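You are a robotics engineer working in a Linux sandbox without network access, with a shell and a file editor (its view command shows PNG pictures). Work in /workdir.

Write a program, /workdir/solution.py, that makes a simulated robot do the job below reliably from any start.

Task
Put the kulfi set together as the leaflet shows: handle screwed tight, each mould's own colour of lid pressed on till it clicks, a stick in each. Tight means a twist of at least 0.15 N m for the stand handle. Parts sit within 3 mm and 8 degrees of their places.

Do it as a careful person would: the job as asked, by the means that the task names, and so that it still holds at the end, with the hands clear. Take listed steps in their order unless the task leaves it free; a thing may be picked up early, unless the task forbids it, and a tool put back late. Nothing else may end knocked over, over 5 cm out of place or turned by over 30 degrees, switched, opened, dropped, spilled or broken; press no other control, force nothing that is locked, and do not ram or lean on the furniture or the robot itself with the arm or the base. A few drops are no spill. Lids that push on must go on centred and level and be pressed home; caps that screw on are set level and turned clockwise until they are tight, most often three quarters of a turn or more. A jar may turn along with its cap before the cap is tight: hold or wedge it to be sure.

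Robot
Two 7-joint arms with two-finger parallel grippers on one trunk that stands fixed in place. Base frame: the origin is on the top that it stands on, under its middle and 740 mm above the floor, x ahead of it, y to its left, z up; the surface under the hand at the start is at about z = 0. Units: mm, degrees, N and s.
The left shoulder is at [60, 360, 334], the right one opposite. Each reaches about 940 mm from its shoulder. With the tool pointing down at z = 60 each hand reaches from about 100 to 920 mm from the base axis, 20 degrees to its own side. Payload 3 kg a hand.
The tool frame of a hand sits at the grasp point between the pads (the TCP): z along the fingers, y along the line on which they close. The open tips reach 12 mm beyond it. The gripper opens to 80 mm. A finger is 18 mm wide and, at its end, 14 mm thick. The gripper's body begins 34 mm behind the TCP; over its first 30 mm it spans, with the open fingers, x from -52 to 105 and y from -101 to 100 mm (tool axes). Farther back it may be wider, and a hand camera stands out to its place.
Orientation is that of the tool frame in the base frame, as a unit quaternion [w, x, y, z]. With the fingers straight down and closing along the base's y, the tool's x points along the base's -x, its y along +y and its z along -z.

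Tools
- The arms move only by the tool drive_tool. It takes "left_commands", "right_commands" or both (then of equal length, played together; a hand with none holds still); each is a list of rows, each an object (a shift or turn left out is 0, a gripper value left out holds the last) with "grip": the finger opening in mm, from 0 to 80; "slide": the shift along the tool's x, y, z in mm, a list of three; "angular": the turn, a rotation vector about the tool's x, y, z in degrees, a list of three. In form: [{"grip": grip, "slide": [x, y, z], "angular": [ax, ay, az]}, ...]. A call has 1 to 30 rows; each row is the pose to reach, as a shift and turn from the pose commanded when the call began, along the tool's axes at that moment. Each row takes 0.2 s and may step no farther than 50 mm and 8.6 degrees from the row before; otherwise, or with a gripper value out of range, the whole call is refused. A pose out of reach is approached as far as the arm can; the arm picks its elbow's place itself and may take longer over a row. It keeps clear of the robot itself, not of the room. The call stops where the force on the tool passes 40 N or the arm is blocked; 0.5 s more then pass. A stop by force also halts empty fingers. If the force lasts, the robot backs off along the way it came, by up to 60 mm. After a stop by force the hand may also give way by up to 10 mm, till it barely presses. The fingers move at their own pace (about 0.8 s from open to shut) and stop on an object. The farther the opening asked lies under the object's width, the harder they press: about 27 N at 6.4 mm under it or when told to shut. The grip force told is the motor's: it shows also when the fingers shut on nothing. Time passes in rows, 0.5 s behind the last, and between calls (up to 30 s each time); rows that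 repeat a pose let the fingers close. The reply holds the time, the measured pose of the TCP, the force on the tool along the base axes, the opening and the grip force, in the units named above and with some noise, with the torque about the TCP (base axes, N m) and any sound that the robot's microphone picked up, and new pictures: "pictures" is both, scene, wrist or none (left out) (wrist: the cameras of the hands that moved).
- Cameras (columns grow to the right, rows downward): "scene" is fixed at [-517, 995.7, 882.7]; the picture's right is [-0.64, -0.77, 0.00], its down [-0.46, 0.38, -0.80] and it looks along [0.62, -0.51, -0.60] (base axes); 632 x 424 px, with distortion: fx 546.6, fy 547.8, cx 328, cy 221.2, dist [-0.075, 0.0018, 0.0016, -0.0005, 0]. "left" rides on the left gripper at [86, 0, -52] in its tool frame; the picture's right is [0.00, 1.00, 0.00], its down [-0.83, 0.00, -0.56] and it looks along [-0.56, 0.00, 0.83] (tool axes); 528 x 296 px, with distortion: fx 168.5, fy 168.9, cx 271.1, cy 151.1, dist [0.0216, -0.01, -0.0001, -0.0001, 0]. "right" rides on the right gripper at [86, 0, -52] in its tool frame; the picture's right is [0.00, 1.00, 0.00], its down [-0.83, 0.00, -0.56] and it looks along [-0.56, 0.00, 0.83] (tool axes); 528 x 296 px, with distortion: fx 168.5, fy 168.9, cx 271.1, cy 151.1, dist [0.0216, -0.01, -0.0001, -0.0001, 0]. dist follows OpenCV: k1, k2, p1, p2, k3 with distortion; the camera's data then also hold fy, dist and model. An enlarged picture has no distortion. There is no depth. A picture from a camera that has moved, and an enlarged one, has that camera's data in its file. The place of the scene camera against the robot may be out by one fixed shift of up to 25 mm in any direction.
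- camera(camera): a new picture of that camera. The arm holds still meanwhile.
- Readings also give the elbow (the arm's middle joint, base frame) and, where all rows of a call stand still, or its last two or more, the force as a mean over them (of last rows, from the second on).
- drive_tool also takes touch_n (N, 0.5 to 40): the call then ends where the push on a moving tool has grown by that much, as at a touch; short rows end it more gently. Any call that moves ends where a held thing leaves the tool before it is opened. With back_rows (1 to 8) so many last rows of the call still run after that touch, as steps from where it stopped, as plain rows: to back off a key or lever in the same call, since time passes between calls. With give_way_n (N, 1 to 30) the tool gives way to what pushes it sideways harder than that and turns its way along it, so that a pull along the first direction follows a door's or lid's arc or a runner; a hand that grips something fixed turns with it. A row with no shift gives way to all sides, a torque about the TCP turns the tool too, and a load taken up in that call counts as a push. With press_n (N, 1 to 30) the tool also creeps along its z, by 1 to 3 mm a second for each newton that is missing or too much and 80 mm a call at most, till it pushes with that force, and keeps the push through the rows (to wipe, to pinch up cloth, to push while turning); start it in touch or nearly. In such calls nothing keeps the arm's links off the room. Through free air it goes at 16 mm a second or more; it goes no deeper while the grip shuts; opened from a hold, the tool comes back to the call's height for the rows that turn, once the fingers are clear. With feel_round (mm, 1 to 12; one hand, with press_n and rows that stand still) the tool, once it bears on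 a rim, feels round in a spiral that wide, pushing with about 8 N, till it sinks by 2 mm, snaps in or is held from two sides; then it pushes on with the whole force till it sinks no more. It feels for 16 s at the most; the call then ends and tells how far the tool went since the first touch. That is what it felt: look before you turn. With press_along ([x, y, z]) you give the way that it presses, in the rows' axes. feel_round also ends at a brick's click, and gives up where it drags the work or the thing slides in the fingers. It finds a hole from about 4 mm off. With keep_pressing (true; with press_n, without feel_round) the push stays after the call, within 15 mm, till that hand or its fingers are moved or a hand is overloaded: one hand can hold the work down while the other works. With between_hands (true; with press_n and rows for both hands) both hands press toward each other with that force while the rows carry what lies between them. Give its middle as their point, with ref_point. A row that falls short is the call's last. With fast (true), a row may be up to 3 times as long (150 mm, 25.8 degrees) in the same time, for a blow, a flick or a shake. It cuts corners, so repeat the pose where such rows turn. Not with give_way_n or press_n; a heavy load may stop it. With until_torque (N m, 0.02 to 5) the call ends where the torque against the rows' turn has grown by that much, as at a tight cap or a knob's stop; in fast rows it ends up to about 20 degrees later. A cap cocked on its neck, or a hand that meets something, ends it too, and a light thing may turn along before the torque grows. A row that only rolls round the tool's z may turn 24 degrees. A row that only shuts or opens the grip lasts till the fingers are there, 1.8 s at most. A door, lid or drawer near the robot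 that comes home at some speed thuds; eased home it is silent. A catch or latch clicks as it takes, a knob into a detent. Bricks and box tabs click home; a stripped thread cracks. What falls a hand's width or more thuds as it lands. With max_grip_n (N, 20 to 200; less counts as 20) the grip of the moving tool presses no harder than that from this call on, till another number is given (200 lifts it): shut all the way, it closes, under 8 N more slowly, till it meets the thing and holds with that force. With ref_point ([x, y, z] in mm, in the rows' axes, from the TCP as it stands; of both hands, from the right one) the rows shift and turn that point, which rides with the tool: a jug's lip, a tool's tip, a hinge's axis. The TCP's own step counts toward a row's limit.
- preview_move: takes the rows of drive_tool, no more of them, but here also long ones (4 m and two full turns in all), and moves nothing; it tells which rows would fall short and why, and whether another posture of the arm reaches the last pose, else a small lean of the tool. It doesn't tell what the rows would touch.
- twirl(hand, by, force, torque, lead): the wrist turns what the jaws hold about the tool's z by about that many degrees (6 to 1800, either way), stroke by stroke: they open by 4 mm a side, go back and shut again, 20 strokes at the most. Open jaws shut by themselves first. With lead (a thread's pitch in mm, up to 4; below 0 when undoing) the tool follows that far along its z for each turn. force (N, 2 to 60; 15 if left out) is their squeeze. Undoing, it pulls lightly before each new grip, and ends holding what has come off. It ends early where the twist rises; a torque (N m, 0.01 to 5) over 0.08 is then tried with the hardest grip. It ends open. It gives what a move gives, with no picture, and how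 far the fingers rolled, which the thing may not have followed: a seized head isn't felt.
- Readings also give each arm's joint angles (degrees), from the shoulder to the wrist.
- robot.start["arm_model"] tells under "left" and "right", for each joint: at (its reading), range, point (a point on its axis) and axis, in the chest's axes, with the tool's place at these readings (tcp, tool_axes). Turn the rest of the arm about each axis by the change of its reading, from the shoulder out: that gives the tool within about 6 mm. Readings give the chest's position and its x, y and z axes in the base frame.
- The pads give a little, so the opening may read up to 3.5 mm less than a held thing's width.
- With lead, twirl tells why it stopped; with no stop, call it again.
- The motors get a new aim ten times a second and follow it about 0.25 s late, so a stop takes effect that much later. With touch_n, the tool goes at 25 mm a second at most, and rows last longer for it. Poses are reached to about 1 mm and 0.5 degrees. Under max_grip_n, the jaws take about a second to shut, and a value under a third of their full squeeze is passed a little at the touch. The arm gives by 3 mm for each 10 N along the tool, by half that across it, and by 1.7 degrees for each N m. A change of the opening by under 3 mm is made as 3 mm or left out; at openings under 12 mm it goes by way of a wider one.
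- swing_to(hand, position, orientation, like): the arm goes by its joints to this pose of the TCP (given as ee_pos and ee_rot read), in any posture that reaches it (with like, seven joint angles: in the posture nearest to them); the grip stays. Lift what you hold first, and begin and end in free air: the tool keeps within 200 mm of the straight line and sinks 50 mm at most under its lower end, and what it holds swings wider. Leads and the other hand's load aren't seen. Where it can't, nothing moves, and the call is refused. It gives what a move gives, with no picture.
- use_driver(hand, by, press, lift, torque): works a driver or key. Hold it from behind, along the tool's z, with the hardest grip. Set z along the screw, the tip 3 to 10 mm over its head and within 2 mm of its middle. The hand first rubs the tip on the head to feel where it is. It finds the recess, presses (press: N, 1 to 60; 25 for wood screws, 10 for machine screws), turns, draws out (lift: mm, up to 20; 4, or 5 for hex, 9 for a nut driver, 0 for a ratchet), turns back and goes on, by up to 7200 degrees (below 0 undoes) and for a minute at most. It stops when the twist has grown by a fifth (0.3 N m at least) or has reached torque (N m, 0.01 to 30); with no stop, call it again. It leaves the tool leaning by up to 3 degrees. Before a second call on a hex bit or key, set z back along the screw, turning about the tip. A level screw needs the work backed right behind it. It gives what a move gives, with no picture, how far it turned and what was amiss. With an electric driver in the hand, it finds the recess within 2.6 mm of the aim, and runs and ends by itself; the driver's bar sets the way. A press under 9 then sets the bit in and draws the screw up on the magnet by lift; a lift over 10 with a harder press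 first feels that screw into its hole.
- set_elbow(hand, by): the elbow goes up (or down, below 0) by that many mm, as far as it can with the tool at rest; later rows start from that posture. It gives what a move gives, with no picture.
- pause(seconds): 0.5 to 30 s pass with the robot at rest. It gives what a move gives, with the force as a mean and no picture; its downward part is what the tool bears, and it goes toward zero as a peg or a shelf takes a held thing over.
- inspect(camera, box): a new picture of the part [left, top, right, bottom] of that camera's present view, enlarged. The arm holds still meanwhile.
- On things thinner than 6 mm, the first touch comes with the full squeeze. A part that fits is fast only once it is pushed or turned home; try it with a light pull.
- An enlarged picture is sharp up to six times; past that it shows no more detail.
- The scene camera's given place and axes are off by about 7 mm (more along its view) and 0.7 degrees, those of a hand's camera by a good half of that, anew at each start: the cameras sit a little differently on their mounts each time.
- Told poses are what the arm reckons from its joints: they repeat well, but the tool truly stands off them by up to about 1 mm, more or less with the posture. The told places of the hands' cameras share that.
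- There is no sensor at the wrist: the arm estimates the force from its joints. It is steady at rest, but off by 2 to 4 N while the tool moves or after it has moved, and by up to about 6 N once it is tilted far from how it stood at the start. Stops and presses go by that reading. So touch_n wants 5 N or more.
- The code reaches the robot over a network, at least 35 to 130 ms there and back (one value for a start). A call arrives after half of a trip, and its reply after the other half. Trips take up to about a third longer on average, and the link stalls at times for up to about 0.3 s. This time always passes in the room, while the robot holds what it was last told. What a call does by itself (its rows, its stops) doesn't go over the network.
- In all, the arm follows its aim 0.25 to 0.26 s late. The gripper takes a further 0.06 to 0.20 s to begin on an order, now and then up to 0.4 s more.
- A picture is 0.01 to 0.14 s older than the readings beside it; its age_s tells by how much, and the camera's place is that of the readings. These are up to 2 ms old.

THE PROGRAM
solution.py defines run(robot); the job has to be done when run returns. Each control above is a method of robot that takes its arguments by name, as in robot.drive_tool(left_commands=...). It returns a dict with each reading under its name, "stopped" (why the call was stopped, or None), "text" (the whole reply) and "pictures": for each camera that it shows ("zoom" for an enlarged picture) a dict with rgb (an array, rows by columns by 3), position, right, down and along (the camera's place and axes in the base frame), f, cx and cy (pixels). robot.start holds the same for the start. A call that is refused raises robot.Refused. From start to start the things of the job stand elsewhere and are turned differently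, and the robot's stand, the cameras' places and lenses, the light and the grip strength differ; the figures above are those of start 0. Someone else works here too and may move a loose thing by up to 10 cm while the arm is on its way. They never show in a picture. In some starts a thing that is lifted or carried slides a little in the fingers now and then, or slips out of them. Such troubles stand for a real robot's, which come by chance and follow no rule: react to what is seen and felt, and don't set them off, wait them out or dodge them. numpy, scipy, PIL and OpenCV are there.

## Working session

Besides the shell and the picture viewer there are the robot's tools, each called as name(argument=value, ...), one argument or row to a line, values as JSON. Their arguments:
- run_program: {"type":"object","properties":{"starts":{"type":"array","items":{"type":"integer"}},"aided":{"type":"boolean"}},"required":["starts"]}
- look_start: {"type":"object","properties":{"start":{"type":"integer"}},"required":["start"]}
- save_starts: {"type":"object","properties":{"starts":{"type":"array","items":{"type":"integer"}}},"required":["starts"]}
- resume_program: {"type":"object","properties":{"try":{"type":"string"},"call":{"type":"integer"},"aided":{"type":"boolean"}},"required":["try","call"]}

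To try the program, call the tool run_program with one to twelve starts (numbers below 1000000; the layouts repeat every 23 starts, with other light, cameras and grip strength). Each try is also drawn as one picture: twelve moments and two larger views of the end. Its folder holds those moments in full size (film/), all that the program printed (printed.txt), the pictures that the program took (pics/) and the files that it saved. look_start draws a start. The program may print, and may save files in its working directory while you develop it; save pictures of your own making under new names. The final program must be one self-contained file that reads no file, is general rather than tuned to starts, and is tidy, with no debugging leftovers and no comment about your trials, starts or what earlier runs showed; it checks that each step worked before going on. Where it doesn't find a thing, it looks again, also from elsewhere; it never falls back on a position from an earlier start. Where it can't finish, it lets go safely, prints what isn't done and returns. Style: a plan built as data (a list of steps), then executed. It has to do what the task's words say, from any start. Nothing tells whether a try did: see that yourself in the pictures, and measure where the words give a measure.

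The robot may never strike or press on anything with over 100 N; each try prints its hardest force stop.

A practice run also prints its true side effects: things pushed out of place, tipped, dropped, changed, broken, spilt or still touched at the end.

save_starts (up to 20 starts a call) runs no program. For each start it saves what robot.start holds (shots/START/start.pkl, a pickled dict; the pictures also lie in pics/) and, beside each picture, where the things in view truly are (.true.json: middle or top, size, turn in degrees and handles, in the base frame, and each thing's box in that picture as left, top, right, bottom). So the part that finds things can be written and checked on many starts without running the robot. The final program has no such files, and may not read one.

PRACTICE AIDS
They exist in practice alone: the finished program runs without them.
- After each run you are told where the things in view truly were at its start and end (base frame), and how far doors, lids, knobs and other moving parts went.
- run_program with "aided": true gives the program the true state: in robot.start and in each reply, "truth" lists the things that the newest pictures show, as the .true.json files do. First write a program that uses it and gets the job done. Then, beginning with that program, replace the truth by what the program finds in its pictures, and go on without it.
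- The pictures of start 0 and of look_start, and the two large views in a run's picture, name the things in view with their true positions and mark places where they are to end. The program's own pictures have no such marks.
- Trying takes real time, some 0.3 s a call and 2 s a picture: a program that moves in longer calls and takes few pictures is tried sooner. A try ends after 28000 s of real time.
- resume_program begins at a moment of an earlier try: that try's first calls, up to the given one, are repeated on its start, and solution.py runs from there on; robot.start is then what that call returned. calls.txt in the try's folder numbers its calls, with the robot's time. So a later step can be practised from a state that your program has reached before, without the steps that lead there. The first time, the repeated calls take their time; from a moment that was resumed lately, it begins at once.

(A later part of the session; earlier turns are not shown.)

```bash
cd /workdir && cat src/b_vision.py
```

```text
# --------------------------------------------------------------------------------------- vision

LIKELY, SURE = 0.25, 0.25  # the least likeness of a good guess, and the least quality of a good fit


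class View:
    """A picture of the hand's camera, with the hand as it was when the picture was taken."""

    def __init__(self, picture, mount, in_hand, gap, table=None):
        self.picture, self.gap, self.table = picture, round(gap), table
        self.told = np.eye(4)
        self.told[:3] = np.transpose([picture[key] for key in ('right', 'down', 'along', 'position')])
        self.camera, self.hand = self.told @ mount, self.told @ inv(in_hand)
        self.size = np.array(picture['rgb'].shape[1::-1])

    def image(self):
        return cv2.GaussianBlur(self.picture['rgb'].astype(np.float32), (0, 0), 0.7)

    def colours(self):
        return colour_maps(self.image, self.table)

    def free(self):
        """The part of the picture that the hand leaves free."""
        u, v = np.meshgrid(*(np.arange(4, side, 8) for side in self.size))
        free = self.in_sight(self.eye + 240 * self.rays(u.ravel(), v.ravel())).reshape(u.shape)
        return cv2.resize(cv2.erode(free.astype(np.float32), None), self.size.tolist())

    @property
    def eye(self):
        return self.camera[:3, 3]

    def rays(self, u, v):
        lens = self.picture
        return unit(np.stack([u - lens['cx'], v - lens['cy'], lens['f'] + 0 * u], -1)) @ self.camera[:3, :3].T

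    def project(self, points):
        x, y, z = np.moveaxis(moved(inv(self.camera), points), -1, 0)
        x, y, lens = x / np.maximum(z, 1), y / np.maximum(z, 1), self.picture
        if 'dist' in lens:
            r2 = np.minimum(x * x + y * y, 4)
            stretch = 1 + r2 * (lens['dist'][0] + r2 * lens['dist'][1])
            x, y = x * stretch, y * stretch
        pixels = np.stack([lens['f'] * x + lens['cx'], lens.get('fy', lens['f']) * y + lens['cy']], -1)
        return np.where(z[..., None] > 1, pixels, -10)

    def shows(self, points):
        pixels = self.project(points)
        return ((pixels > 3) & (pixels < self.size - 4)).all(-1)

    def sample(self, points, image, border=cv2.BORDER_CONSTANT):
        """The image's values at a 2-D array of points."""
        return cv2.remap(image, self.project(points).astype(np.float32), None, cv2.INTER_LINEAR, borderMode=border)

    def tinted(self, points, colour):
        """The picture's colours at the points, and a weight that is 1 where they match the given one."""
        image = np.dstack([self.image, self.colours[..., COLOURS.index(colour)]])
        values = self.sample(points, image, cv2.BORDER_REPLICATE)
        return values[..., :3], 0.3 + 0.7 * values[..., 3]

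    def in_sight(self, points, owners=(), others=()):
        """Which points are not hidden by the hand, by the things that they lie on, or by others."""
        span = norm(self.eye - points, axis=1, keepdims=True)
        steps = np.minimum(np.r_[1:6, 7:span.max():3], span - 20)
        rays = points[:, None] + steps[..., None] * unit(self.eye - points)[:, None]
        clear = distance_to(fingers(self.gap) + PALM[:1], moved(inv(self.hand), rays)) > 1.5
        clear &= distance_to(owners, rays) > -0.3
        for other in others:
            if other.distance(rays[::4, ::4]).min() < 20:
                clear &= other.distance(rays) > 1.2
        return clear.all(1)

    def outline(self, thing, others):
        """The visible edge points of a thing, and for each the direction across its edge."""
        points, tangents = thing.edges(self.eye)
        keep = self.shows(points) & self.in_sight(points, [thing], others)
        return points[keep], unit(np.cross(tangents, self.eye - points))[keep]

    def contrast(self, points, normals, colour):
        """How much of an edge of that colour the picture has at each point (0 to 1)."""
        (left, left_weight), (right, right_weight) = (self.tinted(points + s * normals, colour) for s in (-0.9, 0.9))
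        difference = norm(left - right, axis=-1)
        return difference / (difference + 15) * np.maximum(left_weight, right_weight)

    def snap(self, points, normals, colour, reach):
        """How far along each normal the picture has its edge, and how sure that is (0 to 1)."""
        step = 0.1
        offsets = np.arange(-reach - 1, reach + 1.01, step)
        colours, weights = self.tinted(points[:, None] + offsets[:, None] * normals[:, None], colour)
        slope = norm(gaussian_filter1d(colours, 0.25 / step, axis=1, order=1), axis=2) / step
        peak = slope[:, 10:-10].argmax(1) + 10
        before, top, after = (slope[np.arange(len(peak)), peak + k] for k in (-1, 0, 1))
        fraction = np.clip((before - after) / np.minimum(before - 2 * top + after, -1e-6) / 2, -1, 1)
        faint = 6 if colour == 'black' else 12
        sure = top ** 2 / (top ** 2 + faint ** 2) * (top >= np.maximum(before, after)) * weights.max(1)
        return offsets[peak] + step * fraction, sure


def fit(views, thing, others, frame, search, spread):
    """The pose near the thing's at which its edges lie on the pictures', led by the share of edges that do.

    `search` and `spread` each hold three shifts along and three turns about the axes of `frame`:
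    how far to search, and how far the thing is likely to be off.
    """
    def outlines(by):
        trial = Thing(thing.kind, frame @ pose(by[:3], by[3:]) @ inv(frame) @ thing.T)
        found = [(view, *view.outline(trial, others)) for view in views]
        return trial.T, [outline for outline in found if len(outline[1]) >= 12]

    def in_frame(found):
        _, points, normals = zip(*found)
        return moved(inv(frame), np.concatenate(points)), np.concatenate(normals) @ frame[:3, :3]

    _, seen = outlines(np.zeros(6))
    if not seen:
        return 0.0, thing.T
    levers = [1, 1, 1] + [np.radians(norm(np.cross(e, in_frame(seen)[0]), axis=1).max()) for e in np.eye(3)]
    ranges = [np.linspace(-s, s, 2 * int(np.ceil(s * lever / 1.5)) + 1) for s, lever in zip(search, levers)]
    trials = np.array(list(itertools.product(*ranges)))
    scores = []
    for batch in np.array_split(trials, len(trials) // 2000 + 1):
        shifts, score = frame @ pose(batch[:, :3], batch[:, 3:]) @ inv(frame), 0
        for view, points, normals in seen:
            few = slice(None, None, len(points) // 150 + 1)
            score += view.contrast(moved(shifts, points[few]), normals[few], thing.colour).mean(1) / len(seen)
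        scores.append(score)
    doubt = 0.004 * norm(trials / spread, axis=1)
    by = trials[(np.concatenate(scores) - doubt).argmax()]

    for reach in (1.2, 0.8, 0.6):
        _, seen = outlines(by)
        if not seen:
            return 0.0, thing.T
        offsets, sure = np.hstack([view.snap(points, normals, thing.colour, reach) for view, points, normals in seen])
        points, normals = in_frame(seen)
        slopes = np.c_[normals, np.radians(np.cross(points - by[:3], normals))]
        stiffness, change = 1 / np.square(spread), np.zeros(6)
        for _ in range(6):
            misfit = offsets - slopes @ change
            weights = sure / (1 + (misfit / (reach / 3)) ** 2) * 600 / len(points)
            change = np.linalg.solve(slopes.T * weights @ slopes + np.diag(stiffness),
                                     slopes.T * weights @ offsets - stiffness * by)
        by = by + change
    quality = (sure * (abs(offsets - slopes @ change) < 0.35)).mean()
    return quality, frame @ pose(by[:3], by[3:]) @ inv(frame) @ thing.T


def solve_mount(sightings):
    """The camera's offset from its told pose, from (view, holder pose) pairs of one standing holder."""
    seen = []
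    for view, T in sightings:
        points, normals = view.outline(Thing('holder', T), [])
        offsets, sure = view.snap(points, normals, 'white', 0.6)
        rays = points + offsets[:, None] * normals - view.eye
        planes = unit(np.cross(rays, np.cross(normals, rays))) @ view.camera[:3, :3]
        seen.append((view.told, moved(inv(T), points), planes * sure[:, None]))

    def misfit(x):
        mount, T = pose(x[:3], x[3:6]), sightings[0][1] @ pose(x[6:9], x[9:])
        gaps = [(moved(inv(told @ mount) @ T, points) * planes).sum(1) for told, points, planes in seen]
        return np.concatenate(gaps + [0.05 * x[:3], 0.3 * x[3:6]])

    x = least_squares(misfit, np.zeros(12), loss='soft_l1', f_scale=0.2).x
    return pose(x[:3], x[3:6])


COLOURS = ('pink', 'green', 'yellow', 'white', 'black', 'wood', 'table')


def colour_maps(image, table):
    """How well each pixel matches each of COLOURS (0 to 1), judged against the table's colour."""
    red, green, blue = np.moveaxis(np.log((image + 8) / (table + 8)), -1, 0)
    u, v, light = red - green, blue - green, (red + green + blue) / 3
    pink, yellow = ramp(u + v, 0.12, 0.24), ramp(0.25 * light - v, 0.27, 0.38) * ramp(u, -0.4, -0.25)
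    plain = ramp(abs(u + v), 0.2, 0.1)
    maps = [pink, ramp(u, -0.3, -0.5) * ramp(u + v, -0.3, -0.5), yellow,
            ramp(v - u, 0.16, 0.28) * ramp(light, -0.1, 0.2) * plain,
            ramp(light, 0.1, -0.3) * ramp(v - u, 0.14, 0.28) * plain,
            ramp(0.4 * light - v, 0.1, 0.2) * ramp(u, -0.2, -0.12) * (1 - yellow),
            ramp(abs(u), 0.16, 0.1) * ramp(abs(v - 0.2 * light), 0.14, 0.08)]
    return np.stack(maps, -1).astype(np.float32)


class Overview:
    """Wide pictures merged into level layers of colour, in which the things are looked for."""
    CELL = 3.0
    X, Y = np.meshgrid(np.arange(-300, 900, CELL), np.arange(-450, 1000, CELL), indexing='ij')

    def __init__(self, views):
        self.views = views
        floor = self.points(0)[150:290:4, 120:390:4]
        self.table = np.median(np.concatenate([view.sample(floor, view.image)[view.shows(floor)] for view in views]), 0)
        for view in views:
            view.table = self.table
        self.maps = [np.dstack([view.colours * view.free[..., None], view.free]) for view in views]
        self.layer, self.bare = functools.lru_cache(None)(self.layer), functools.lru_cache(None)(self.bare)

    def points(self, z):
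        return np.stack([self.X, self.Y, z + 0 * self.X], -1)

    def layer(self, z):
        points = self.points(z)
        total = sum(np.dstack([view.sample(points, maps[..., :4].copy()), view.sample(points, maps[..., 4:].copy())])
                    for view, maps in zip(self.views, self.maps))
        return dict(zip(COLOURS, np.moveaxis(total[..., :-1] / (total[..., -1:] + 0.3), -1, 0).copy()))

    def match(self, thing, heights):
        """For each cell, how well the thing would fit there: its colour inside it, and none around it."""
        cells = int(norm(thing.shape.bounds, axis=1).max() / self.CELL) + 6
        x, y = self.CELL * np.mgrid[-cells:cells + 1, -cells:cells + 1]
        score = 0
        for z in heights:
            inside = thing.distance(np.stack([x, y, z + 0 * x], -1)) < 0
            gap = self.CELL * cv2.distanceTransform((~inside).astype(np.uint8), cv2.DIST_L2, 5)
            around = (gap > 3.5) & (gap < 13)
            kernel = (inside / inside.sum() - around / around.sum()).astype(np.float32)
            score = score + cv2.filter2D(self.layer(z)[thing.colour], -1, kernel)
        return score / len(heights)

    def likeness(self, thing):
        """How well the thing's silhouette is filled with its colour, and its surround is not (0 to 1)."""
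        total = seen = 0
        for view, maps in zip(self.views, self.maps):
            skin = thing.skin
            u, v = view.project(skin[view.shows(skin)]).round().astype(int).T
            inside = np.zeros(maps.shape[:2], np.uint8)
            inside[v, u] = 1
            inside = cv2.morphologyEx(inside, cv2.MORPH_CLOSE, None)
            around = cv2.dilate(inside, None, iterations=4) > cv2.dilate(inside, None)
            if len(u) > 0.7 * len(skin) and maps[v, u, -1].mean() > 0.7:
                colour = maps[..., COLOURS.index(thing.colour)]
                total += colour[inside > 0].mean() * (1 - colour[around].mean()) ** 2
                seen += 1
        return total / (seen + 0.2)

    def guesses(self, kind, colour, stances, heights, taken):
        """The few places, clear of what is `taken`, where such a thing fits best; each with its likeness."""
        scores = np.array([self.match(Thing(kind, T, colour), heights) for T in stances])
        best = scores.max(0) * (self.bare(150) > 0.25)
        found = []
        for _ in range(40):
            i, j = np.unravel_index(best.argmax(), best.shape)
            if len(found) == 8 or best[i, j] < 0.12:
                break
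            thing = Thing(kind, pose((self.X[i, j], self.Y[i, j], 0)) @ stances[scores[:, i, j].argmax()], colour)
            if not overlaps(thing, taken):
                found.append((self.likeness(thing), thing))
            best[np.hypot(self.X - self.X[i, j], self.Y - self.Y[i, j]) < 25] = 0
        return found

    def bare(self, radius):
        """For each cell, the share of bare table within `radius` of it."""
        kernel = disc(radius / self.CELL).astype(np.float32)
        return cv2.filter2D(self.layer(2)['table'], -1, kernel / kernel.sum())

    def on_table(self, points):
        cells = ((points[:, :2] - (self.X[0, 0], self.Y[0, 0])) / self.CELL).astype(int)
        return self.bare(150)[tuple(np.clip(cells, 0, np.array(self.X.shape) - 1).T)] > 0.25


class Hunt:
    """Looks for a part in any pose: the one in which its colour fills its outline in all views, and no more."""

    def __init__(self, kind, colour, views, others):
        self.kind, self.colour, self.others = kind, colour, others
        self.random, shape = np.random.default_rng(0), SHAPES[kind]
        self.centre, skin = pose(shape.bounds.mean(0)), shape.skin[:60]
        probes = np.concatenate([skin + depth * shape.outward(skin) for depth in (-1.5, 3)])
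        self.probes = moved(inv(self.centre), probes)
        self.evidence = [self.weigh(view) for view in views]

    def weigh(self, view):
        """For each pixel: how far off the known things are, the match of colour, the way to unexplained colour."""
        depth, explained = np.full(view.size[::-1], 2000, np.float32), np.zeros(view.size[::-1], np.float32)
        for thing in self.others:
            skin = thing.skin[view.shows(thing.skin)]
            u, v = view.project(skin).round().astype(int).T
            np.minimum.at(depth, (v, u), norm(skin - view.eye, axis=1).astype(np.float32))
            if thing.colour in (self.colour, None):
                explained[v, u] = 1
        scale = view.picture['f'] / view.eye[2]
        depth = cv2.erode(depth, None, iterations=int(np.ceil(1.3 * scale))) * (view.free > 0.5)
        explained = cv2.dilate(explained, None, iterations=int(np.ceil(3 * scale))) + (view.free < 0.5)
        match = view.colours[..., COLOURS.index(self.colour)] * np.where(explained, 0.7, 1)
        way = cv2.distanceTransform((match < 0.75).astype(np.uint8), cv2.DIST_L2, 3) / scale
        return view, np.dstack([depth, match, way]).astype(np.float32)

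    def scores(self, frames, blur):
        points, total = moved(frames, self.probes), 0
        for view, maps in self.evidence:
            depth, match, way = np.moveaxis(view.sample(points, maps), -1, 0)
            match = np.maximum(match, np.exp(-way / blur))
            inside, around = np.split(np.where(norm(points - view.eye, axis=-1) > depth + 4, 0.6, match), 2, axis=1)
            total += 2 * inside.mean(1) - around.mean(1)
        return total / len(self.evidence) + 0.03 * np.minimum(points[:, :60, 2].min(1), 0)

    def seeds(self, count, allowed):
        """Frames turned any way, on the rays through unexplained colour; half of them near the table."""
        places = []
        for view, maps in self.evidence:
            v, u = np.nonzero(maps[..., 1] > 0.75)
            if len(u):
                rays = view.rays(*self.random.choice(np.c_[u, v], 4 * count).T)
                heights = self.random.uniform(0, self.random.choice((22, 150), len(rays)))
                points = view.eye + rays * ((heights - view.eye[2]) / np.minimum(rays[:, 2], -0.1))[:, None]
                places += list(points[allowed(points)][:count // len(self.evidence)])
        places = np.reshape(places, (-1, 3))
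        return pose(places, Rotation.random(len(places), self.random).as_rotvec(degrees=True))

    def guesses(self, allowed):
        """The few poses that fit best, as things, from places for which `allowed` holds."""
        frames = self.seeds(5000, allowed)
        if not len(frames):
            return []
        scores, lever = self.scores(frames, 10), np.radians(norm(self.probes, axis=1).max())
        for k, step in enumerate(np.geomspace(14, 0.6, 20)):
            frames = frames[np.argsort(-scores)[:max(24, 120 - 12 * k)]]
            noise = step * self.random.normal(size=(24, 6)) * self.random.random((24, 1))
            noise[0] = 0
            trials = frames[:, None] @ pose(noise[:, :3], noise[:, 3:] / lever)
            scores = self.scores(trials.reshape(-1, 4, 4), 0.7 * step).reshape(len(frames), -1)
            frames, scores = trials[np.arange(len(frames)), scores.argmax(1)], scores.max(1)
        found = []
        for k in np.argsort(-scores):
            thing = Thing(self.kind, frames[k] @ inv(self.centre), self.colour)
            alike = any(thing.resembles(other) and lean(inv(other.T) @ thing.T) < 20 for other in found)
            if scores[k] > max(0.72, scores.max() - 0.2) and not alike and distance_to(self.others, thing.middle) > -2:
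                found.append(thing)
        return found[:4]


def identify(guess, views, others):
    """The part as it truly lies, from enlarged pictures of where it is guessed to be; None if they don't show it."""
    kind, colour, shape = guess.kind, guess.colour, guess.shape
    hunted = Hunt(kind, colour, views, others).guesses(lambda points: norm(points - guess.middle, axis=1) < 80)
    trials = [guess.T] + [thing.T @ end for thing in hunted for end in shape.stances[:1 if kind == 'stick' else 3:2]]
    turn, twist, centre = 300 / max(shape.bounds.max(), 40), 4 * (kind == 'holder'), pose(shape.height / 2 * UP)
    quality, T = max((fit(views, Thing(kind, T, colour), others, T @ centre, (1.5, 1.5, 3, turn, turn, twist),
                          (3, 3, 3, turn, turn, twist + 0.01)) for T in trials), key=lambda result: result[0])
    thing = Thing(kind, T, colour)
    rest_on_table(thing)
    return thing if quality >= SURE else None
```

```bash
cd /workdir && cat src/c_arm.py
```

```text
# -------------------------------------------------------------------------------------- the arm

def hand_pose(place, yaw, roll=0.0, tilt=0.0):
    """The fingers point down; with a tilt above zero, the camera's side of the hand is lifted."""
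    return pose(place) @ spin(yaw) @ spin(roll, AHEAD) @ spin(180 + tilt, LEFT)


def polar(T):
    """Azimuth, radius and height about the shoulder; then yaw against the azimuth, roll and tilt."""
    out, (x_up, y_up, z_up) = T[..., :3, 3] - SHOULDER, T[..., 2, :3].T
    yaw = wrapped(bearing(T[..., :3, 1]) - 90 - bearing(out), -45)
    roll, tilt = np.degrees([np.arctan2(y_up, np.hypot(x_up, z_up)), np.arctan2(x_up, -z_up)])
    return np.stack([bearing(out), norm(out[..., :2], axis=-1), T[..., 2, 3], yaw, roll, tilt], -1)


def from_polar(course):
    azimuth, radius, height, yaw, roll, tilt = np.transpose(course)
    place = SHOULDER * (1, 1, 0) + radius[..., None] * direction(azimuth)
    return raised(hand_pose(place, azimuth + yaw, roll, tilt), height)


def eased(steps):
    """Shares of a way that takes so many full steps, with a gentle start and stop."""
    count = int(np.ceil(steps)) + 2
    speeds = np.minimum(np.minimum(np.arange(count) + 1, count - np.arange(count)), 3)
    return np.cumsum(speeds) / speeds.sum()


def effort(poses, step=42.0):
    """The rows that it takes to get to each pose of a finely drawn path."""
    shifts = norm(np.diff(poses[:, :3, 3], axis=0), axis=1)
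    turns = np.degrees(norm(np.diff(poses[:, :3, :3], axis=0), axis=(1, 2)) / np.sqrt(2))
    return np.r_[0, np.cumsum(np.maximum(shifts / step, turns / 7.5) + 1e-6)]


def paced(poses, step=42.0):
    """The poses, one a row, that follow a finely drawn path."""
    rows = effort(poses, step)
    wanted = rows[-1] * eased(rows[-1])
    return list(from_polar(np.transpose([np.interp(wanted, rows, column) for column in polar(poses).T])))


def sweep(start, end, step=42.0):
    """Poses from start to end, in an arc about the shoulder."""
    return paced(from_polar(np.linspace(polar(start), polar(end), 30)), step)


def leeway(T):
    """Roughly how far the elbow and the wrist's roll are from their limits; below zero if past them."""
    axis = T[..., :3, 2]
    heel = T[..., :3, 3] - 207 * axis
    to_elbow = SHOULDER + 300 * UP - heel
    wrist = heel + 88 * unit(to_elbow - (to_elbow * axis).sum(-1, keepdims=True) * axis)
    roll = wrapped(bearing(T[..., :3, 1]) - 90 - bearing(heel - SHOULDER), -45)
    span = norm(wrist - SHOULDER, axis=-1)
    return np.min([span - 218, 690 - span, 3 * (roll + 170), 3 * (80 - roll)], 0)


class Arm:
    """Drives one arm by absolute poses. `aim` is the pose commanded, `pose` the one measured."""

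    def __init__(self, robot, side):
        self.robot, self.side, self.clicks = robot, side, 0
        self.load = self.hold = self.width = None  # what it carries, its pose in the hand, its width there
        self.read(robot.start)
        self.aim, self.adrift = self.pose, True
        self.lens, self.mount, self.table = robot.start['pictures'][side], np.eye(4), None
        self.in_hand = inv(self.pose) @ View(self.lens, self.mount, np.eye(4), self.gap).told

    def read(self, reply):
        w, x, y, z = reply[f'{self.side}_ee_rot']
        self.pose = pose(reply[f'{self.side}_ee_pos'], Rotation.from_quat((x, y, z, w)).as_rotvec(degrees=True))
        self.gap, self.joints = reply[f'{self.side}_finger_gap'], reply[f'{self.side}_joint angles']
        self.twist, self.elbow = reply[f'{self.side}_wrist_torque'][2], reply[f'{self.side}_elbow'][2]
        self.clicks += 'snap' in reply.get('text', '')
        if self.load:
            self.load.T = self.pose @ self.hold
        return reply.get('stopped')

    def rows(self, path):
        rows, last = [], np.zeros(3)
        for T in path:
            step = inv(self.aim) @ T
            turn = Rotation.from_matrix(step[:3, :3]).as_rotvec(degrees=True)
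            last = min(turn, turn - 360 * unit(turn), key=lambda option: norm(option - last))
            rows.append({'slide': step[:3, 3].tolist(), 'angular': last.tolist()})
        return rows

    def can_follow(self, path):
        rows = self.rows(path)[::-(len(path) // 30 + 1)][::-1]
        return 'fall short' not in self.robot.preview_move(**{f'{self.side}_commands': rows})['text']

    def drive(self, path, **options):
        """Follow the poses, one a row. Returns why the arm stopped early, or None."""
        while len(path):
            rows = self.rows(path[:30])
            jumps = norm(np.diff([row['angular'] for row in rows], axis=0), axis=1) > 8.5
            rows = rows[:jumps.argmax() + 1] if jumps.any() else rows
            stopped = self.read(self.robot.drive_tool(**{f'{self.side}_commands': rows}, **options))
            self.aim, path = path[len(rows) - 1], path[len(rows):]
            if stopped or norm(self.aim[:3, 3] - self.pose[:3, 3]) > 12:
                self.aim, self.adrift = self.pose, True
                return stopped or 'fell short'
        return None

    def follow(self, path):
        stopped = self.drive(path)
        if stopped:
            raise Trouble(f'the arm stopped: {stopped}')

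    def move(self, goal, step=42.0):
        self.follow(sweep(self.aim, goal, step))

    def push_down(self, goal, heights, force):
        """Go straight down through the heights over the goal till the force is felt. Returns the height reached."""
        stopped = self.drive(raised(goal, heights), touch_n=force)
        height = self.pose[2, 3] - goal[2, 3]
        if stopped:
            self.aim = raised(goal, height)
        return height

    def descend(self, goal, entry, end):
        """Feel the way down to `end` mm over the goal; slowly at `entry`, where things meet, and near the end."""
        heights = [entry + 5]
        while heights[-1] > end:
            heights.append(max(end, heights[-1] - (4.5 if end + 18 < heights[-1] < entry - 6 else 1.5)))
        self.move(raised(goal, heights[0]), 20)
        return self.push_down(goal, heights, 7)

    def grip(self, gap, **options):
        """Returns why the fingers stopped early, or None."""
        stopped = self.read(self.robot.drive_tool(**{f'{self.side}_commands': [{'grip': gap}]}, **options))
        if stopped:
            self.aim, self.adrift = self.pose, True
        return stopped

    def holds(self, width):
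        return -4.5 < self.gap - width < 2.5

    def swing(self, joints):
        """Command our aim anew, in the posture nearest to the joint angles."""
        x, y, z, w = Rotation.from_matrix(self.aim[:3, :3]).as_quat().tolist()
        self.adrift = False
        self.read(self.robot.swing_to(hand=self.side, position=self.aim[:3, 3].tolist(), orientation=[w, x, y, z],
                                      like=[float(angle) for angle in joints]))

    def settle(self):
        """Lift an elbow that has sagged, and undo what stops have left between the arm's own aim and ours."""
        if self.elbow < 570:
            self.read(self.robot.set_elbow(hand=self.side, by=150))
        if self.adrift or norm(self.aim[:3, 3] - self.pose[:3, 3]) > 1.5:
            self.swing(self.joints)

    def view(self, picture):
        return View(picture, self.mount, self.in_hand, self.gap, self.table)

    def look(self):
        return self.view(self.robot.camera(camera=self.side)['pictures'][self.side])

    def look_at(self, things, margin=12):
        """An enlarged picture that holds the things."""
        wide = self.view(self.lens)
        wide.camera = self.pose @ self.in_hand @ self.mount
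        pixels = wide.project(np.concatenate([thing.skin for thing in things]))
        low = np.clip(pixels.min(0) - margin, 0, wide.size - 50)
        high = np.clip(pixels.max(0) + margin, low + 50, wide.size)
        reply = self.robot.inspect(camera=self.side, box=[int(edge) for edge in (*low, *high)])
        return self.view(reply['pictures']['zoom'])


# ------------------------------------------------------------------------------------- planning

# A pose that the hand can come down to, or to `rise` over it; `turn` tells which of a part's equal poses it serves.
Way = namedtuple('Way', 'cost T rise turn grip thing', defaults=[0, None, None, None])


def ranked(ways):
    return sorted(ways, key=lambda way: way.cost)


class Room:
    """A map of how high things stand, grown by several margins. It tells how low the hand may go."""
    CELL, CORNER, SIZE = 1.5, np.array([-300, -500]), np.array([900, 1070])
    MARGINS, PRICES = (1.5, 4.5, 9, 18), np.array([9, 4, 1.5, 0])

    def __init__(self, things):
        points, heights = np.concatenate([thing.skin for thing in things]), np.full(self.SIZE, -99, np.float32)
        np.maximum.at(heights.ravel(), self.cells(points), points[:, 2].astype(np.float32))
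        self.maps = [np.maximum(cv2.dilate(heights, disc(margin / self.CELL)) + margin, 1).ravel()
                     for margin in self.MARGINS]

    def cells(self, points):
        i, j = (np.clip((points[..., k] - self.CORNER[k]) / self.CELL, 0, self.SIZE[k] - 1).astype(int) for k in (0, 1))
        return i * self.SIZE[1] + j

    def floor(self, poses, skin):
        """For each margin and pose, how far the skin would have to be raised; below zero if it may be lowered."""
        points = moved(poses, skin)
        cells, heights = self.cells(points), points[..., 2].astype(np.float32)
        return np.array([(layer[cells] - heights).max(1) for layer in self.maps])

    def ways(self, frame, turns, hand, gap, slack, hover, sight):
        """Of the poses frame @ turns @ hand, those that can be had to within `slack`, the cheapest first.

        The hand comes straight down from `hover` over them, where its camera should see the point `sight`.
        """
        poses = frame @ turns @ hand
        yaw, roll, tilt = polar(poses).T[3:]
        reach = np.minimum(leeway(poses), leeway(raised(poses, hover)))
        costs = np.maximum(0, 25 - reach) / 6 + abs(yaw + 10) / 80 + abs(roll) / 3 + abs(tilt) / 12
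        keep = (reach >= 0) & (abs(roll) < 28) & (-55 < tilt) & (tilt < 68)
        slack, poses, turns, costs = (slack + 0 * costs)[keep], poses[keep], turns[keep], costs[keep]
        rises = np.maximum(self.floor(poses, hand_skin(round(gap))), 0)
        prices = np.where(rises <= slack, self.PRICES[:, None] + 4 * rises / (slack + 1), np.inf)
        lines = sight + np.linspace(0.15, 1, 40)[:, None] * (moved(raised(poses, hover), EYE[None]) - sight)
        costs += prices.min(0) + 5 * (self.maps[1][self.cells(lines)] > lines[..., 2]).any(1)
        rises = rises[prices.argmin(0), np.arange(len(poses))]
        return ranked(Way(*way) for way in zip(costs, poses, rises, turns) if way[0] < np.inf)

    def route(self, start, goal, gap, load=None, sag=0):
        """The cheapest of several ways up, across and down, or None.

        A load (its skin in the tool's frame) is carried low, so that a slip does it no harm, with room to `sag`.
        """
        a, b, t, laden = polar(start), polar(goal), np.linspace(0, 1, 60), load is not None
        per_mm, hump = np.array([np.degrees(2 / (a[1] + b[1])), 1]), np.sin(np.pi * t)
        aside = unit(((b - a)[:2] / per_mm + (0.01, 0))[::-1] * (-1, 1)) * per_mm
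        bulges = (0, 50, -50, 110, -110, 180, -180) if laden else (0, 110, -110)
        least, best = np.inf, None
        for bulge, turned in itertools.product(bulges, (t, ramp(t, 0, 0.5), ramp(t, 0.5, 1))):
            course = a + (b - a) * np.c_[t, t, 0 * t, turned, turned, turned]
            course[:, :2] += bulge * np.outer(hump, aside)
            level = from_polar(course)
            travel = 42 * effort(level)
            floors = np.maximum(self.floor(level, hand_skin(round(gap))),
                                self.floor(level, load) + sag if laden else (b[2] - a[2]) * t)
            floors[:, [0, -1]] = np.maximum(floors[:, [0, -1]], (0, b[2] - a[2]))
            for (price, floor), arch in itertools.product(zip(self.PRICES[1:], floors[1:]), (0, 70, 140)):
                rises = (floor - (1.2 if laden else 0.6) * abs(travel - travel[:, None])).max(1) + arch * hump
                across = raised(level, rises)
                poses = np.array([start, *across, goal])
                cost = 3 * price + np.diff(effort(poses)) @ (1 + laden * (poses[1:, 2, 3] - min(a[2], b[2])).clip(0) / 40)
                if cost < least and course[:, 1].min() > 140 and leeway(across[1:-1]).min() >= 0:
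                    least, best = cost, across
        if best is None:
            return None
        up, down = (sweep(*ends, 20 if laden else 42) if abs(ends[0][2, 3] - ends[1][2, 3]) > 0.5 else [ends[1]]
                    for ends in ((start, best[0]), (best[-1], goal)))
        return up + paced(best) + down
```

```bash
cd /workdir && sed -n 1,360p src/d_job.py
```

```text
# -------------------------------------------------------------------------------------- the job

class Grip:
    """A pose of the hand on a part.

    The fingertips must reach `depth` below the grasp point. A part so held has to be put down and taken
    anew `moves` times before it can be fitted: once upright, before that on its side, before that upside down.
    """

    def __init__(self, T, width, depth, moves):
        self.T, self.width, self.depth, self.moves = T, width, depth, moves


def grips(height, width, tilts, fits=(), depth=8.5, yaw=0):
    """Grips across a part's axis, with the hand tilted against the part; `fits` are the tilts that can fit it."""
    return [Grip(hand_pose(height * UP, yaw, 0, tilt), width, depth,
                 0 if tilt in fits else 1 if -36 <= tilt <= 63 else 2 if -126 <= tilt <= 153 else 3) for tilt in tilts]


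FROM_ABOVE, FROM_BELOW = range(-99, 100, 9), [*range(-171, -116, 9), *range(117, 181, 9)]
FROM_ASIDE = [*range(-126, -53, 9), *range(54, 127, 9)]
GRIPS = {
    'base': grips(44, 21, FROM_ABOVE),
    'holder': grips(20, 28, FROM_ABOVE, range(-36, 55), yaw=30),
    'handle': grips(82, 30, FROM_ABOVE, [0]) + grips(6, 27, FROM_BELOW),
    'mould': grips(84, 37.5, FROM_ABOVE, range(-30, 31)) + grips(8, 28, FROM_BELOW),
    'lid': grips(25, 13.6, [0], [0], 11) + grips(17, 43.8, FROM_ABOVE) + grips(-2, 43.8, FROM_BELOW)
    + [Grip(pose((20, 0, 6.5), (0, -90, 0)) @ spin(side), 13, 9, 2) for side in (-90, 90)],
    'stick': grips(104, 6, range(-126, 127, 9), range(-54, 64), 1.8) + grips(70, 6, FROM_ASIDE, range(-54, 64), 1.8),
}
Part = namedtuple('Part', 'force hover entry rests slack sag', defaults=[0, 0, (-3, 2.5), 0, 12])
PARTS = {  # the grip's force; how far over its place a part is measured, first meets anything, may come to rest,
    # and may be let go; how far it may slide down in the fingers
    'base': Part(40),
    'holder': Part(40, 55, 30),
    'handle': Part(40, 50, 6),
    'mould': Part(20, 85, 42),
    'lid': Part(30, 45, 11, (-2, 5), sag=8),
    'stick': Part(20, 125, 90, (-8, 55), slack=45, sag=30),
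}
SEARCHES = [  # the poses in which a thing may stand, and the heights at which it is looked for
    ('base', [pose()], [2]),
    ('holder', spin(np.arange(0, 60, 5)), [2]),
    ('block', spin(np.arange(0, 180, 3)), [38]),
    ('handle', [pose()], [8, 38, 80]),
    ('mould', [pose()], [8, 38, 80]),
    ('lid', [pose()], [8]),
]
PATTERN = ('pink', 'green', 'yellow') * 2  # anticlockwise, from the seat on the leaflet's right
KIT = Counter([('base', 'white'), ('holder', 'white'), ('block', 'wood'), ('handle', 'black')]
              + [(kind, colour) for kind in ('mould', 'lid') for colour in PATTERN] + [('stick', 'wood')] * 6)
HOLDER_ON_BASE, HANDLE_ON_STUD, HANDLE_HOME, MOULD_ON_BASE, LID_ON_MOULD, STICK_IN_LID = 44, 70, 66, 6, 75, -71
STATIONS = [(70, 340, 320, 0, 0, 35), (30, 400, 320, 0, 0, 15), (5, 340, 320, 0, 0, 38),
            (-40, 400, 320, 0, 0, 15), (-62, 340, 320, 0, 0, 35), (-62, 340, 320, -70, 0, 20)]
MORE_STATIONS = [(-45, 500, 340, -30, 0, 20), (-25, 290, 300, 0, 0, 45), (0, 460, 360, 0, 0, 15),
                 (40, 290, 300, 0, 0, 45), (50, 480, 320, 0, 0, 15), (85, 330, 300, 0, 0, 35)]
NUDGES = [(0, 0, 0), (0, 0, 0), (1, 0, 0), (-1, 0, 0), (0, 1, 0), (0, -1, 0)]
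HOVER, PRESS = 60, 7
DETOUR = 20  # the cost of putting a part down and taking it anew


def equal_turns(kind, step):
    """Turns that leave a part looking as it did."""
    turns = spin(np.arange(0, 360, 60 if kind == 'holder' else step))
    return np.r_[turns, turns @ SHAPES[kind].stances[2]] if kind == 'stick' else turns


class Job:
    def __init__(self, robot):
        self.robot, self.arm = robot, Arm(robot, 'left')
        self.leaflet = self.block = self.overview = None
        self.stand = {}  # the base and what is fitted on it, by kind or by (kind, seat)
        self.loose = []
        self.leads = []  # where the part last handled came from and was to go
        self.calibrated, self.turned = False, 0

    # ---- moving

    def things(self, but=()):
        known = FIXTURES + [self.leaflet, self.block, *self.stand.values(), *self.loose]
        return [thing for thing in known if thing and thing not in but]

    def go(self, ways, hover=0):
        """Go over the first of the ways that the arm can both get over and come down to, and return it."""
        arm, room, tried = self.arm, Room(self.things()), []
        load = (moved(arm.hold, arm.load.shape.skin[:500]), PARTS[arm.load.kind].sag) if arm.load else ()
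        for way in ways:
            if any(norm((way.T - T) * (1, 1, 1, 0.01)) < 0.3 for T in tried):
                continue
            path = room.route(arm.aim, raised(way.T, max(hover, way.rise)), arm.gap, *load)
            if path and arm.can_follow(path + [raised(way.T, way.rise)]):
                arm.follow(path)
                arm.settle()
                return way
            tried.append(way.T)
            if len(tried) == 20:
                break
        raise Trouble('there is no way there')

    def open_to(self, gap):
        if abs(self.arm.gap - gap) > 3 and self.arm.grip(gap):
            raise Trouble('the fingers met something')

    def look_over(self, target, distance, yaws=(0, -30, 30, -60, 60, -90)):
        """Put the camera at a distance from the target, facing it."""
        room, turns, ways = Room(self.things()), spin(bearing(target - SHOULDER) + np.array(yaws)), []
        for tilt in (0, 15, 30, 45):
            T = hand_pose((0, 0, 0), 0, 0, tilt)
            T = pose(-moved(T @ self.arm.in_hand, np.array([0, -0.1, 1]) * distance)) @ T
            ways += room.ways(pose(target), turns, T, 80, 90, 0, target + 25 * UP)
        self.go(ranked(ways))
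        self.open_to(80)

    # ---- taking stock

    def look_round(self, stations):
        arm, views = self.arm, []
        for station in sorted(stations, reverse=polar(arm.aim)[0] > 0):
            try:
                self.go([Way(0, from_polar(station))])
            except Trouble:
                continue
            self.open_to(80)
            if abs(arm.joints[2]) > 45:
                arm.swing([-station[0], -15, 0, 135, 0, 60 + station[5], station[3]])
            views.append(arm.look())
        if not views:
            raise Trouble('the arm cannot look round')
        return views

    def survey(self):
        """Look round from above and take stock; look again from elsewhere if anything is missing."""
        views, decoys = [], []
        for stations in (STATIONS, MORE_STATIONS):
            views += self.look_round(stations)
            self.overview = Overview(views)
            self.arm.table = self.overview.table
            if self.calibrated:
                self.check_stock()
                self.search(decoys)
            else:
                self.take_stock()
            if not self.missing():
                return

    def missing(self):
        return KIT - Counter((thing.kind, thing.colour) for thing in self.things())

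    def standing_guesses(self):
        """Where in the overview the missing things may stand, the likeliest first."""
        guesses = [guess for kind, stances, heights in SEARCHES for colour in COLOURS if self.missing()[kind, colour]
                   for guess in self.overview.guesses(kind, colour, stances, heights, self.things())]
        return [thing for likeness, thing in sorted(guesses, key=lambda guess: -guess[0]) if likeness >= LIKELY]

    def take_stock(self):
        """Find the things in the overview, as they were laid out."""
        self.block, self.stand, self.loose = None, {}, []
        feet = self.overview.guesses('leaflet foot', 'white', spin(np.arange(-90, 91, 3)), [2], FIXTURES)
        self.leaflet = Thing('leaflet', feet[0][1].T) if feet else None
        for thing in self.standing_guesses():
            if not self.missing()[thing.kind, thing.colour] or overlaps(thing, self.things()):
                continue
            if thing.kind == 'base':
                self.stand['base'] = thing
            elif thing.kind == 'block':
                self.block = thing
                self.loose += [Thing('stick', thing.T @ hole, 'wood') for hole in BLOCK_HOLES]
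            else:
                self.loose.append(thing)

    def track(self, lead, group, height):
        """Follow things that stand together, if the overview has their lead at another place."""
        stances = pose(lead.place[2] * UP) @ spin(lead.heading + np.arange(-25, 26, 5))
        guesses = self.overview.guesses(lead.kind, lead.colour, stances, [height], FIXTURES + [self.leaflet])
        for likeness, guess in guesses[:1]:
            if norm(guess.place - lead.place) > 8 and likeness > self.overview.likeness(lead) + 0.15:
                shift = guess.T @ inv(lead.T)
                for thing in group:
                    thing.T = shift @ thing.T

    def check_stock(self):
        """Follow the stand and the block if they were moved; forget the parts that no longer stand where they did."""
        lead = self.stand.get('holder', self.stand['base'])
        self.track(lead, self.stand.values(), lead.place[2] + 2)
        sticks = [thing for thing in self.loose if thing.kind == 'stick' and thing.stands]
        self.track(self.block, [self.block, *sticks], 38)
        self.loose = [thing for thing in self.loose
                      if thing in sticks or not thing.stands or self.overview.likeness(thing) >= LIKELY]

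    def search(self, decoys):
        """Examine the places where the missing parts may be, till they are found. `decoys` are known to be false."""
        def within_reach(points):
            radius = norm((points - SHOULDER)[:, :2], axis=1)
            return (radius < 800) & (self.leaflet.distance(points) > 0) & self.overview.on_table(points)

        def guesses():
            for kind, colour in self.missing():
                for _ in range(self.missing()[kind, colour]):
                    yield from Hunt(kind, colour, self.overview.views, self.things()).guesses(within_reach)
            yield from self.leads
            yield from self.standing_guesses()

        for guess in guesses():
            if self.missing()[guess.kind, guess.colour] and not any(map(guess.resembles, decoys + self.things())):
                found = self.examine(guess)
                if found and not any(map(found.resembles, self.things())):
                    self.loose.append(found)
                else:
                    decoys.append(guess)

    def examine(self, guess):
        """Look closely, from several sides, at where a part may be. Returns the part as it lies, or None."""
        views, others = [], self.things()
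        for yaws in ((70, 50, 30), (0, -20, 20), (-70, -50, -90), (-150, -125)):
            try:
                self.look_over(guess.middle, 210, yaws)
                views.append(self.arm.look_at([guess], 25))
            except Trouble:
                continue
        return identify(guess, views, others) if views else None

    # ---- measuring

    def measure(self, view, thing, search, spread, frame=None):
        """Fit a thing to a picture; it stays where it was if the picture doesn't show it."""
        others = [other for other in self.things() + [self.arm.load] if other and other is not thing]
        quality, T = fit([view], thing, others, pose(thing.middle) if frame is None else frame, search, spread)
        if quality >= SURE:
            thing.T = T
        return quality >= SURE

    def measure_resting(self, view, thing, reach, turn):
        return self.measure(view, thing, (reach, reach, 0, 0, 0, turn), (reach, reach, 0.4, 0.02, 0.02, turn + 0.01))

    def measure_stand(self, view, reach, turn):
        lead = self.stand.get('holder', self.stand['base'])
        before = lead.T
        if not self.measure_resting(view, lead, reach, turn):
            raise Trouble('the stand is not where it was')
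        for thing in self.stand.values():
            if thing is not lead:
                thing.T = lead.T @ inv(before) @ thing.T

    def look_over_stand(self):
        """Measure the base and the holder on it from above."""
        base, holder = self.stand['base'], self.stand.get('holder')
        self.look_over((holder or base).place, 190)
        self.measure_stand(self.arm.look_at([base, holder or base]), 12, 8 if holder else 30)

    def check_load(self):
        arm = self.arm
        if not arm.holds(arm.width):
            lost, arm.load = arm.load, None
            raise Trouble(f'the {lost} is not in the fingers')

    def measure_load(self):
        """Find how the load sits in the fingers now, as far as the camera shows it; it may have slid or swung."""
        arm, thing = self.arm, self.arm.load
        frame = arm.pose @ spin(np.degrees(np.arctan2(arm.hold[0, 2], arm.hold[2, 2])), LEFT)
        twist = 3 if thing.kind == 'holder' else 0
        attempts = [(12, (3, 1, 5, 0, 5, twist), (1.2, 0.4, 2, 0.4, 1.5, twist + 0.01)),
                    (70, (9, 0, 18, 0, 32, 0), (5, 0.4, 9, 0.4, 12, twist + 0.01))]
        if thing.kind == 'stick':  # seen from the hand, a swing looks just like a slide, which is the likelier
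            attempts[0] = 25, (1.5, 1, 30, 0, 0, 0), (1, 0.4, 8, 0.4, 0.5, 0.01)
        for margin, search, spread in attempts:
            self.check_load()
            view = arm.look_at([thing], margin)
            if self.measure(view, thing, search, spread, frame):
                arm.hold = inv(view.hand) @ thing.T
                return

    # ---- handling

    def grasps(self, thing, but=()):
        """The ways to take hold of a thing, the cheapest first."""
        room, turns, ways = Room(self.things(but=[thing, *but])), equal_turns(thing.kind, 12), []
        if thing.kind != 'holder':
            turns = spin(bearing(thing.T[2])) @ turns
        for rank, grip in enumerate(GRIPS[thing.kind]):
            tips = abs((thing.T @ turns @ grip.T)[:, 2, :3]) @ (9, 0, 11.5)
            ways += [way._replace(cost=way.cost + rank / 15, grip=grip, thing=thing) for way in
                     room.ways(thing.T, turns, grip.T, grip.width + 12, tips - grip.depth, HOVER, thing.middle)]
        return ranked(ways)

    @staticmethod
    def placings(room, kind, hold, width, target, slack=None):
        """The ways to bring a part, so held, to the target, the cheapest first."""
        part = PARTS[kind]
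        return room.ways(target, equal_turns(kind, 6), inv(hold), width + 7, part.slack if slack is None else slack,
                         part.hover, target[:3, 3] + (part.entry + 5) * UP)

    def take_hold(self, ways, measure):
        """Go over a thing, measure it, feel the way down and shut the fingers on it. Returns the way taken."""
        arm, way = self.arm, self.go(ways, HOVER)
        thing, width = way.thing, way.grip.width
        self.open_to(width + 12)
        measure(thing)
        goal = raised(thing.T @ way.turn @ way.grip.T, way.rise)
        height = arm.descend(goal, min(50, thing.skin[:, 2].max() + 15 - goal[2, 3]), -1.5)
        if height > 3:
            raise Trouble(f'the fingers met something over the {thing}')
        arm.follow([raised(goal, height + 1.2)] * 2)
        if arm.grip(0, max_grip_n=PARTS[thing.kind].force) or not arm.holds(width):
            raise Trouble(f'the fingers missed the {thing}')
        return way

    def let_go(self, gap, rise=HOVER):
        self.arm.load = None
        self.arm.grip(gap)
        self.arm.move(raised(self.arm.aim, rise))

    def pick(self, ways):
        """Take up a loose part. It is forgotten as soon as the hand is over it, to be found anew if this fails."""
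        arm = self.arm

        def measure(thing):
            self.loose.remove(thing)
            self.leads = self.leads[:1] + [Thing(thing.kind, thing.T, thing.colour)]
            turn = 0 if thing.stands and thing.kind != 'holder' else 6
            if not self.measure_resting(arm.look_at([thing], 16), thing, 8, turn):
                raise Trouble(f'the {thing} is not where it was')

        way = self.take_hold(ways, measure)
        arm.load, arm.width, arm.hold = way.thing, way.grip.width, inv(arm.pose) @ way.thing.T
        arm.hold[1, 3] = inv(way.grip.T)[1, 3]
        arm.move(raised(arm.aim, 55 if way.thing.kind == 'stick' else 20), 12)
        self.check_load()
        return way

    def free_spots(self, near, size, avoid):
        """Places on the bare table, in easy reach and well clear of things."""
        points = self.overview.points(2)[::3, ::3]
        radius = norm((points - SHOULDER)[..., :2], axis=-1)
        room = np.minimum(distance_to(self.things(), points), self.leaflet.distance(points) - 40)
        for place in avoid:
            room = np.minimum(room, norm((points - place)[..., :2], axis=-1) - 86)
        room -= size
        cost = 0.05 * norm(points - near, axis=-1) + np.maximum(0, 70 - room) + abs(radius - 400) / 15
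        cost[(radius < 325) | (radius > 600) | (room < 8) | (self.overview.bare(150)[::3, ::3] < 0.4)] = np.inf
        for _ in range(5):
            spot = points.reshape(-1, 3)[cost.argmin()] * (1, 1, 0)
            if cost.min() < np.inf:
                yield pose(spot, (0, 0, bearing(spot - SHOULDER)))
            cost[norm(points - spot, axis=-1) < 60] = np.inf

    def set_down(self, avoid=()):
        """Put the load on a free spot of the table, so that the next grasp gets it nearer to being fitted."""
        arm, thing, room = self.arm, self.arm.load, Room(self.things())
        shape = thing.shape

        def ways(choosy):
            for stance in (1, 0) if thing.kind == 'stick' else (0, 1, 2):
                lying = stance == 1
                for spot in self.free_spots(thing.middle, max(shape.radius, lying * shape.height / 2), avoid):
                    targets = spot @ spin(np.arange(0, 360 if lying else 1, 30)) @ shape.stances[stance]
                    options = [self.placings(room, thing.kind, arm.hold, arm.width, T, 4) for T in targets]
                    for way in ranked(way for option in options for way in option[:1 if lying else 20])[:20:2]:
                        then = self.grasps(Thing(thing.kind, way.T @ arm.hold)) if choosy else []
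                        if not choosy or any(w.grip.moves <= stance and w.cost < DETOUR for w in then):
                            yield way
```

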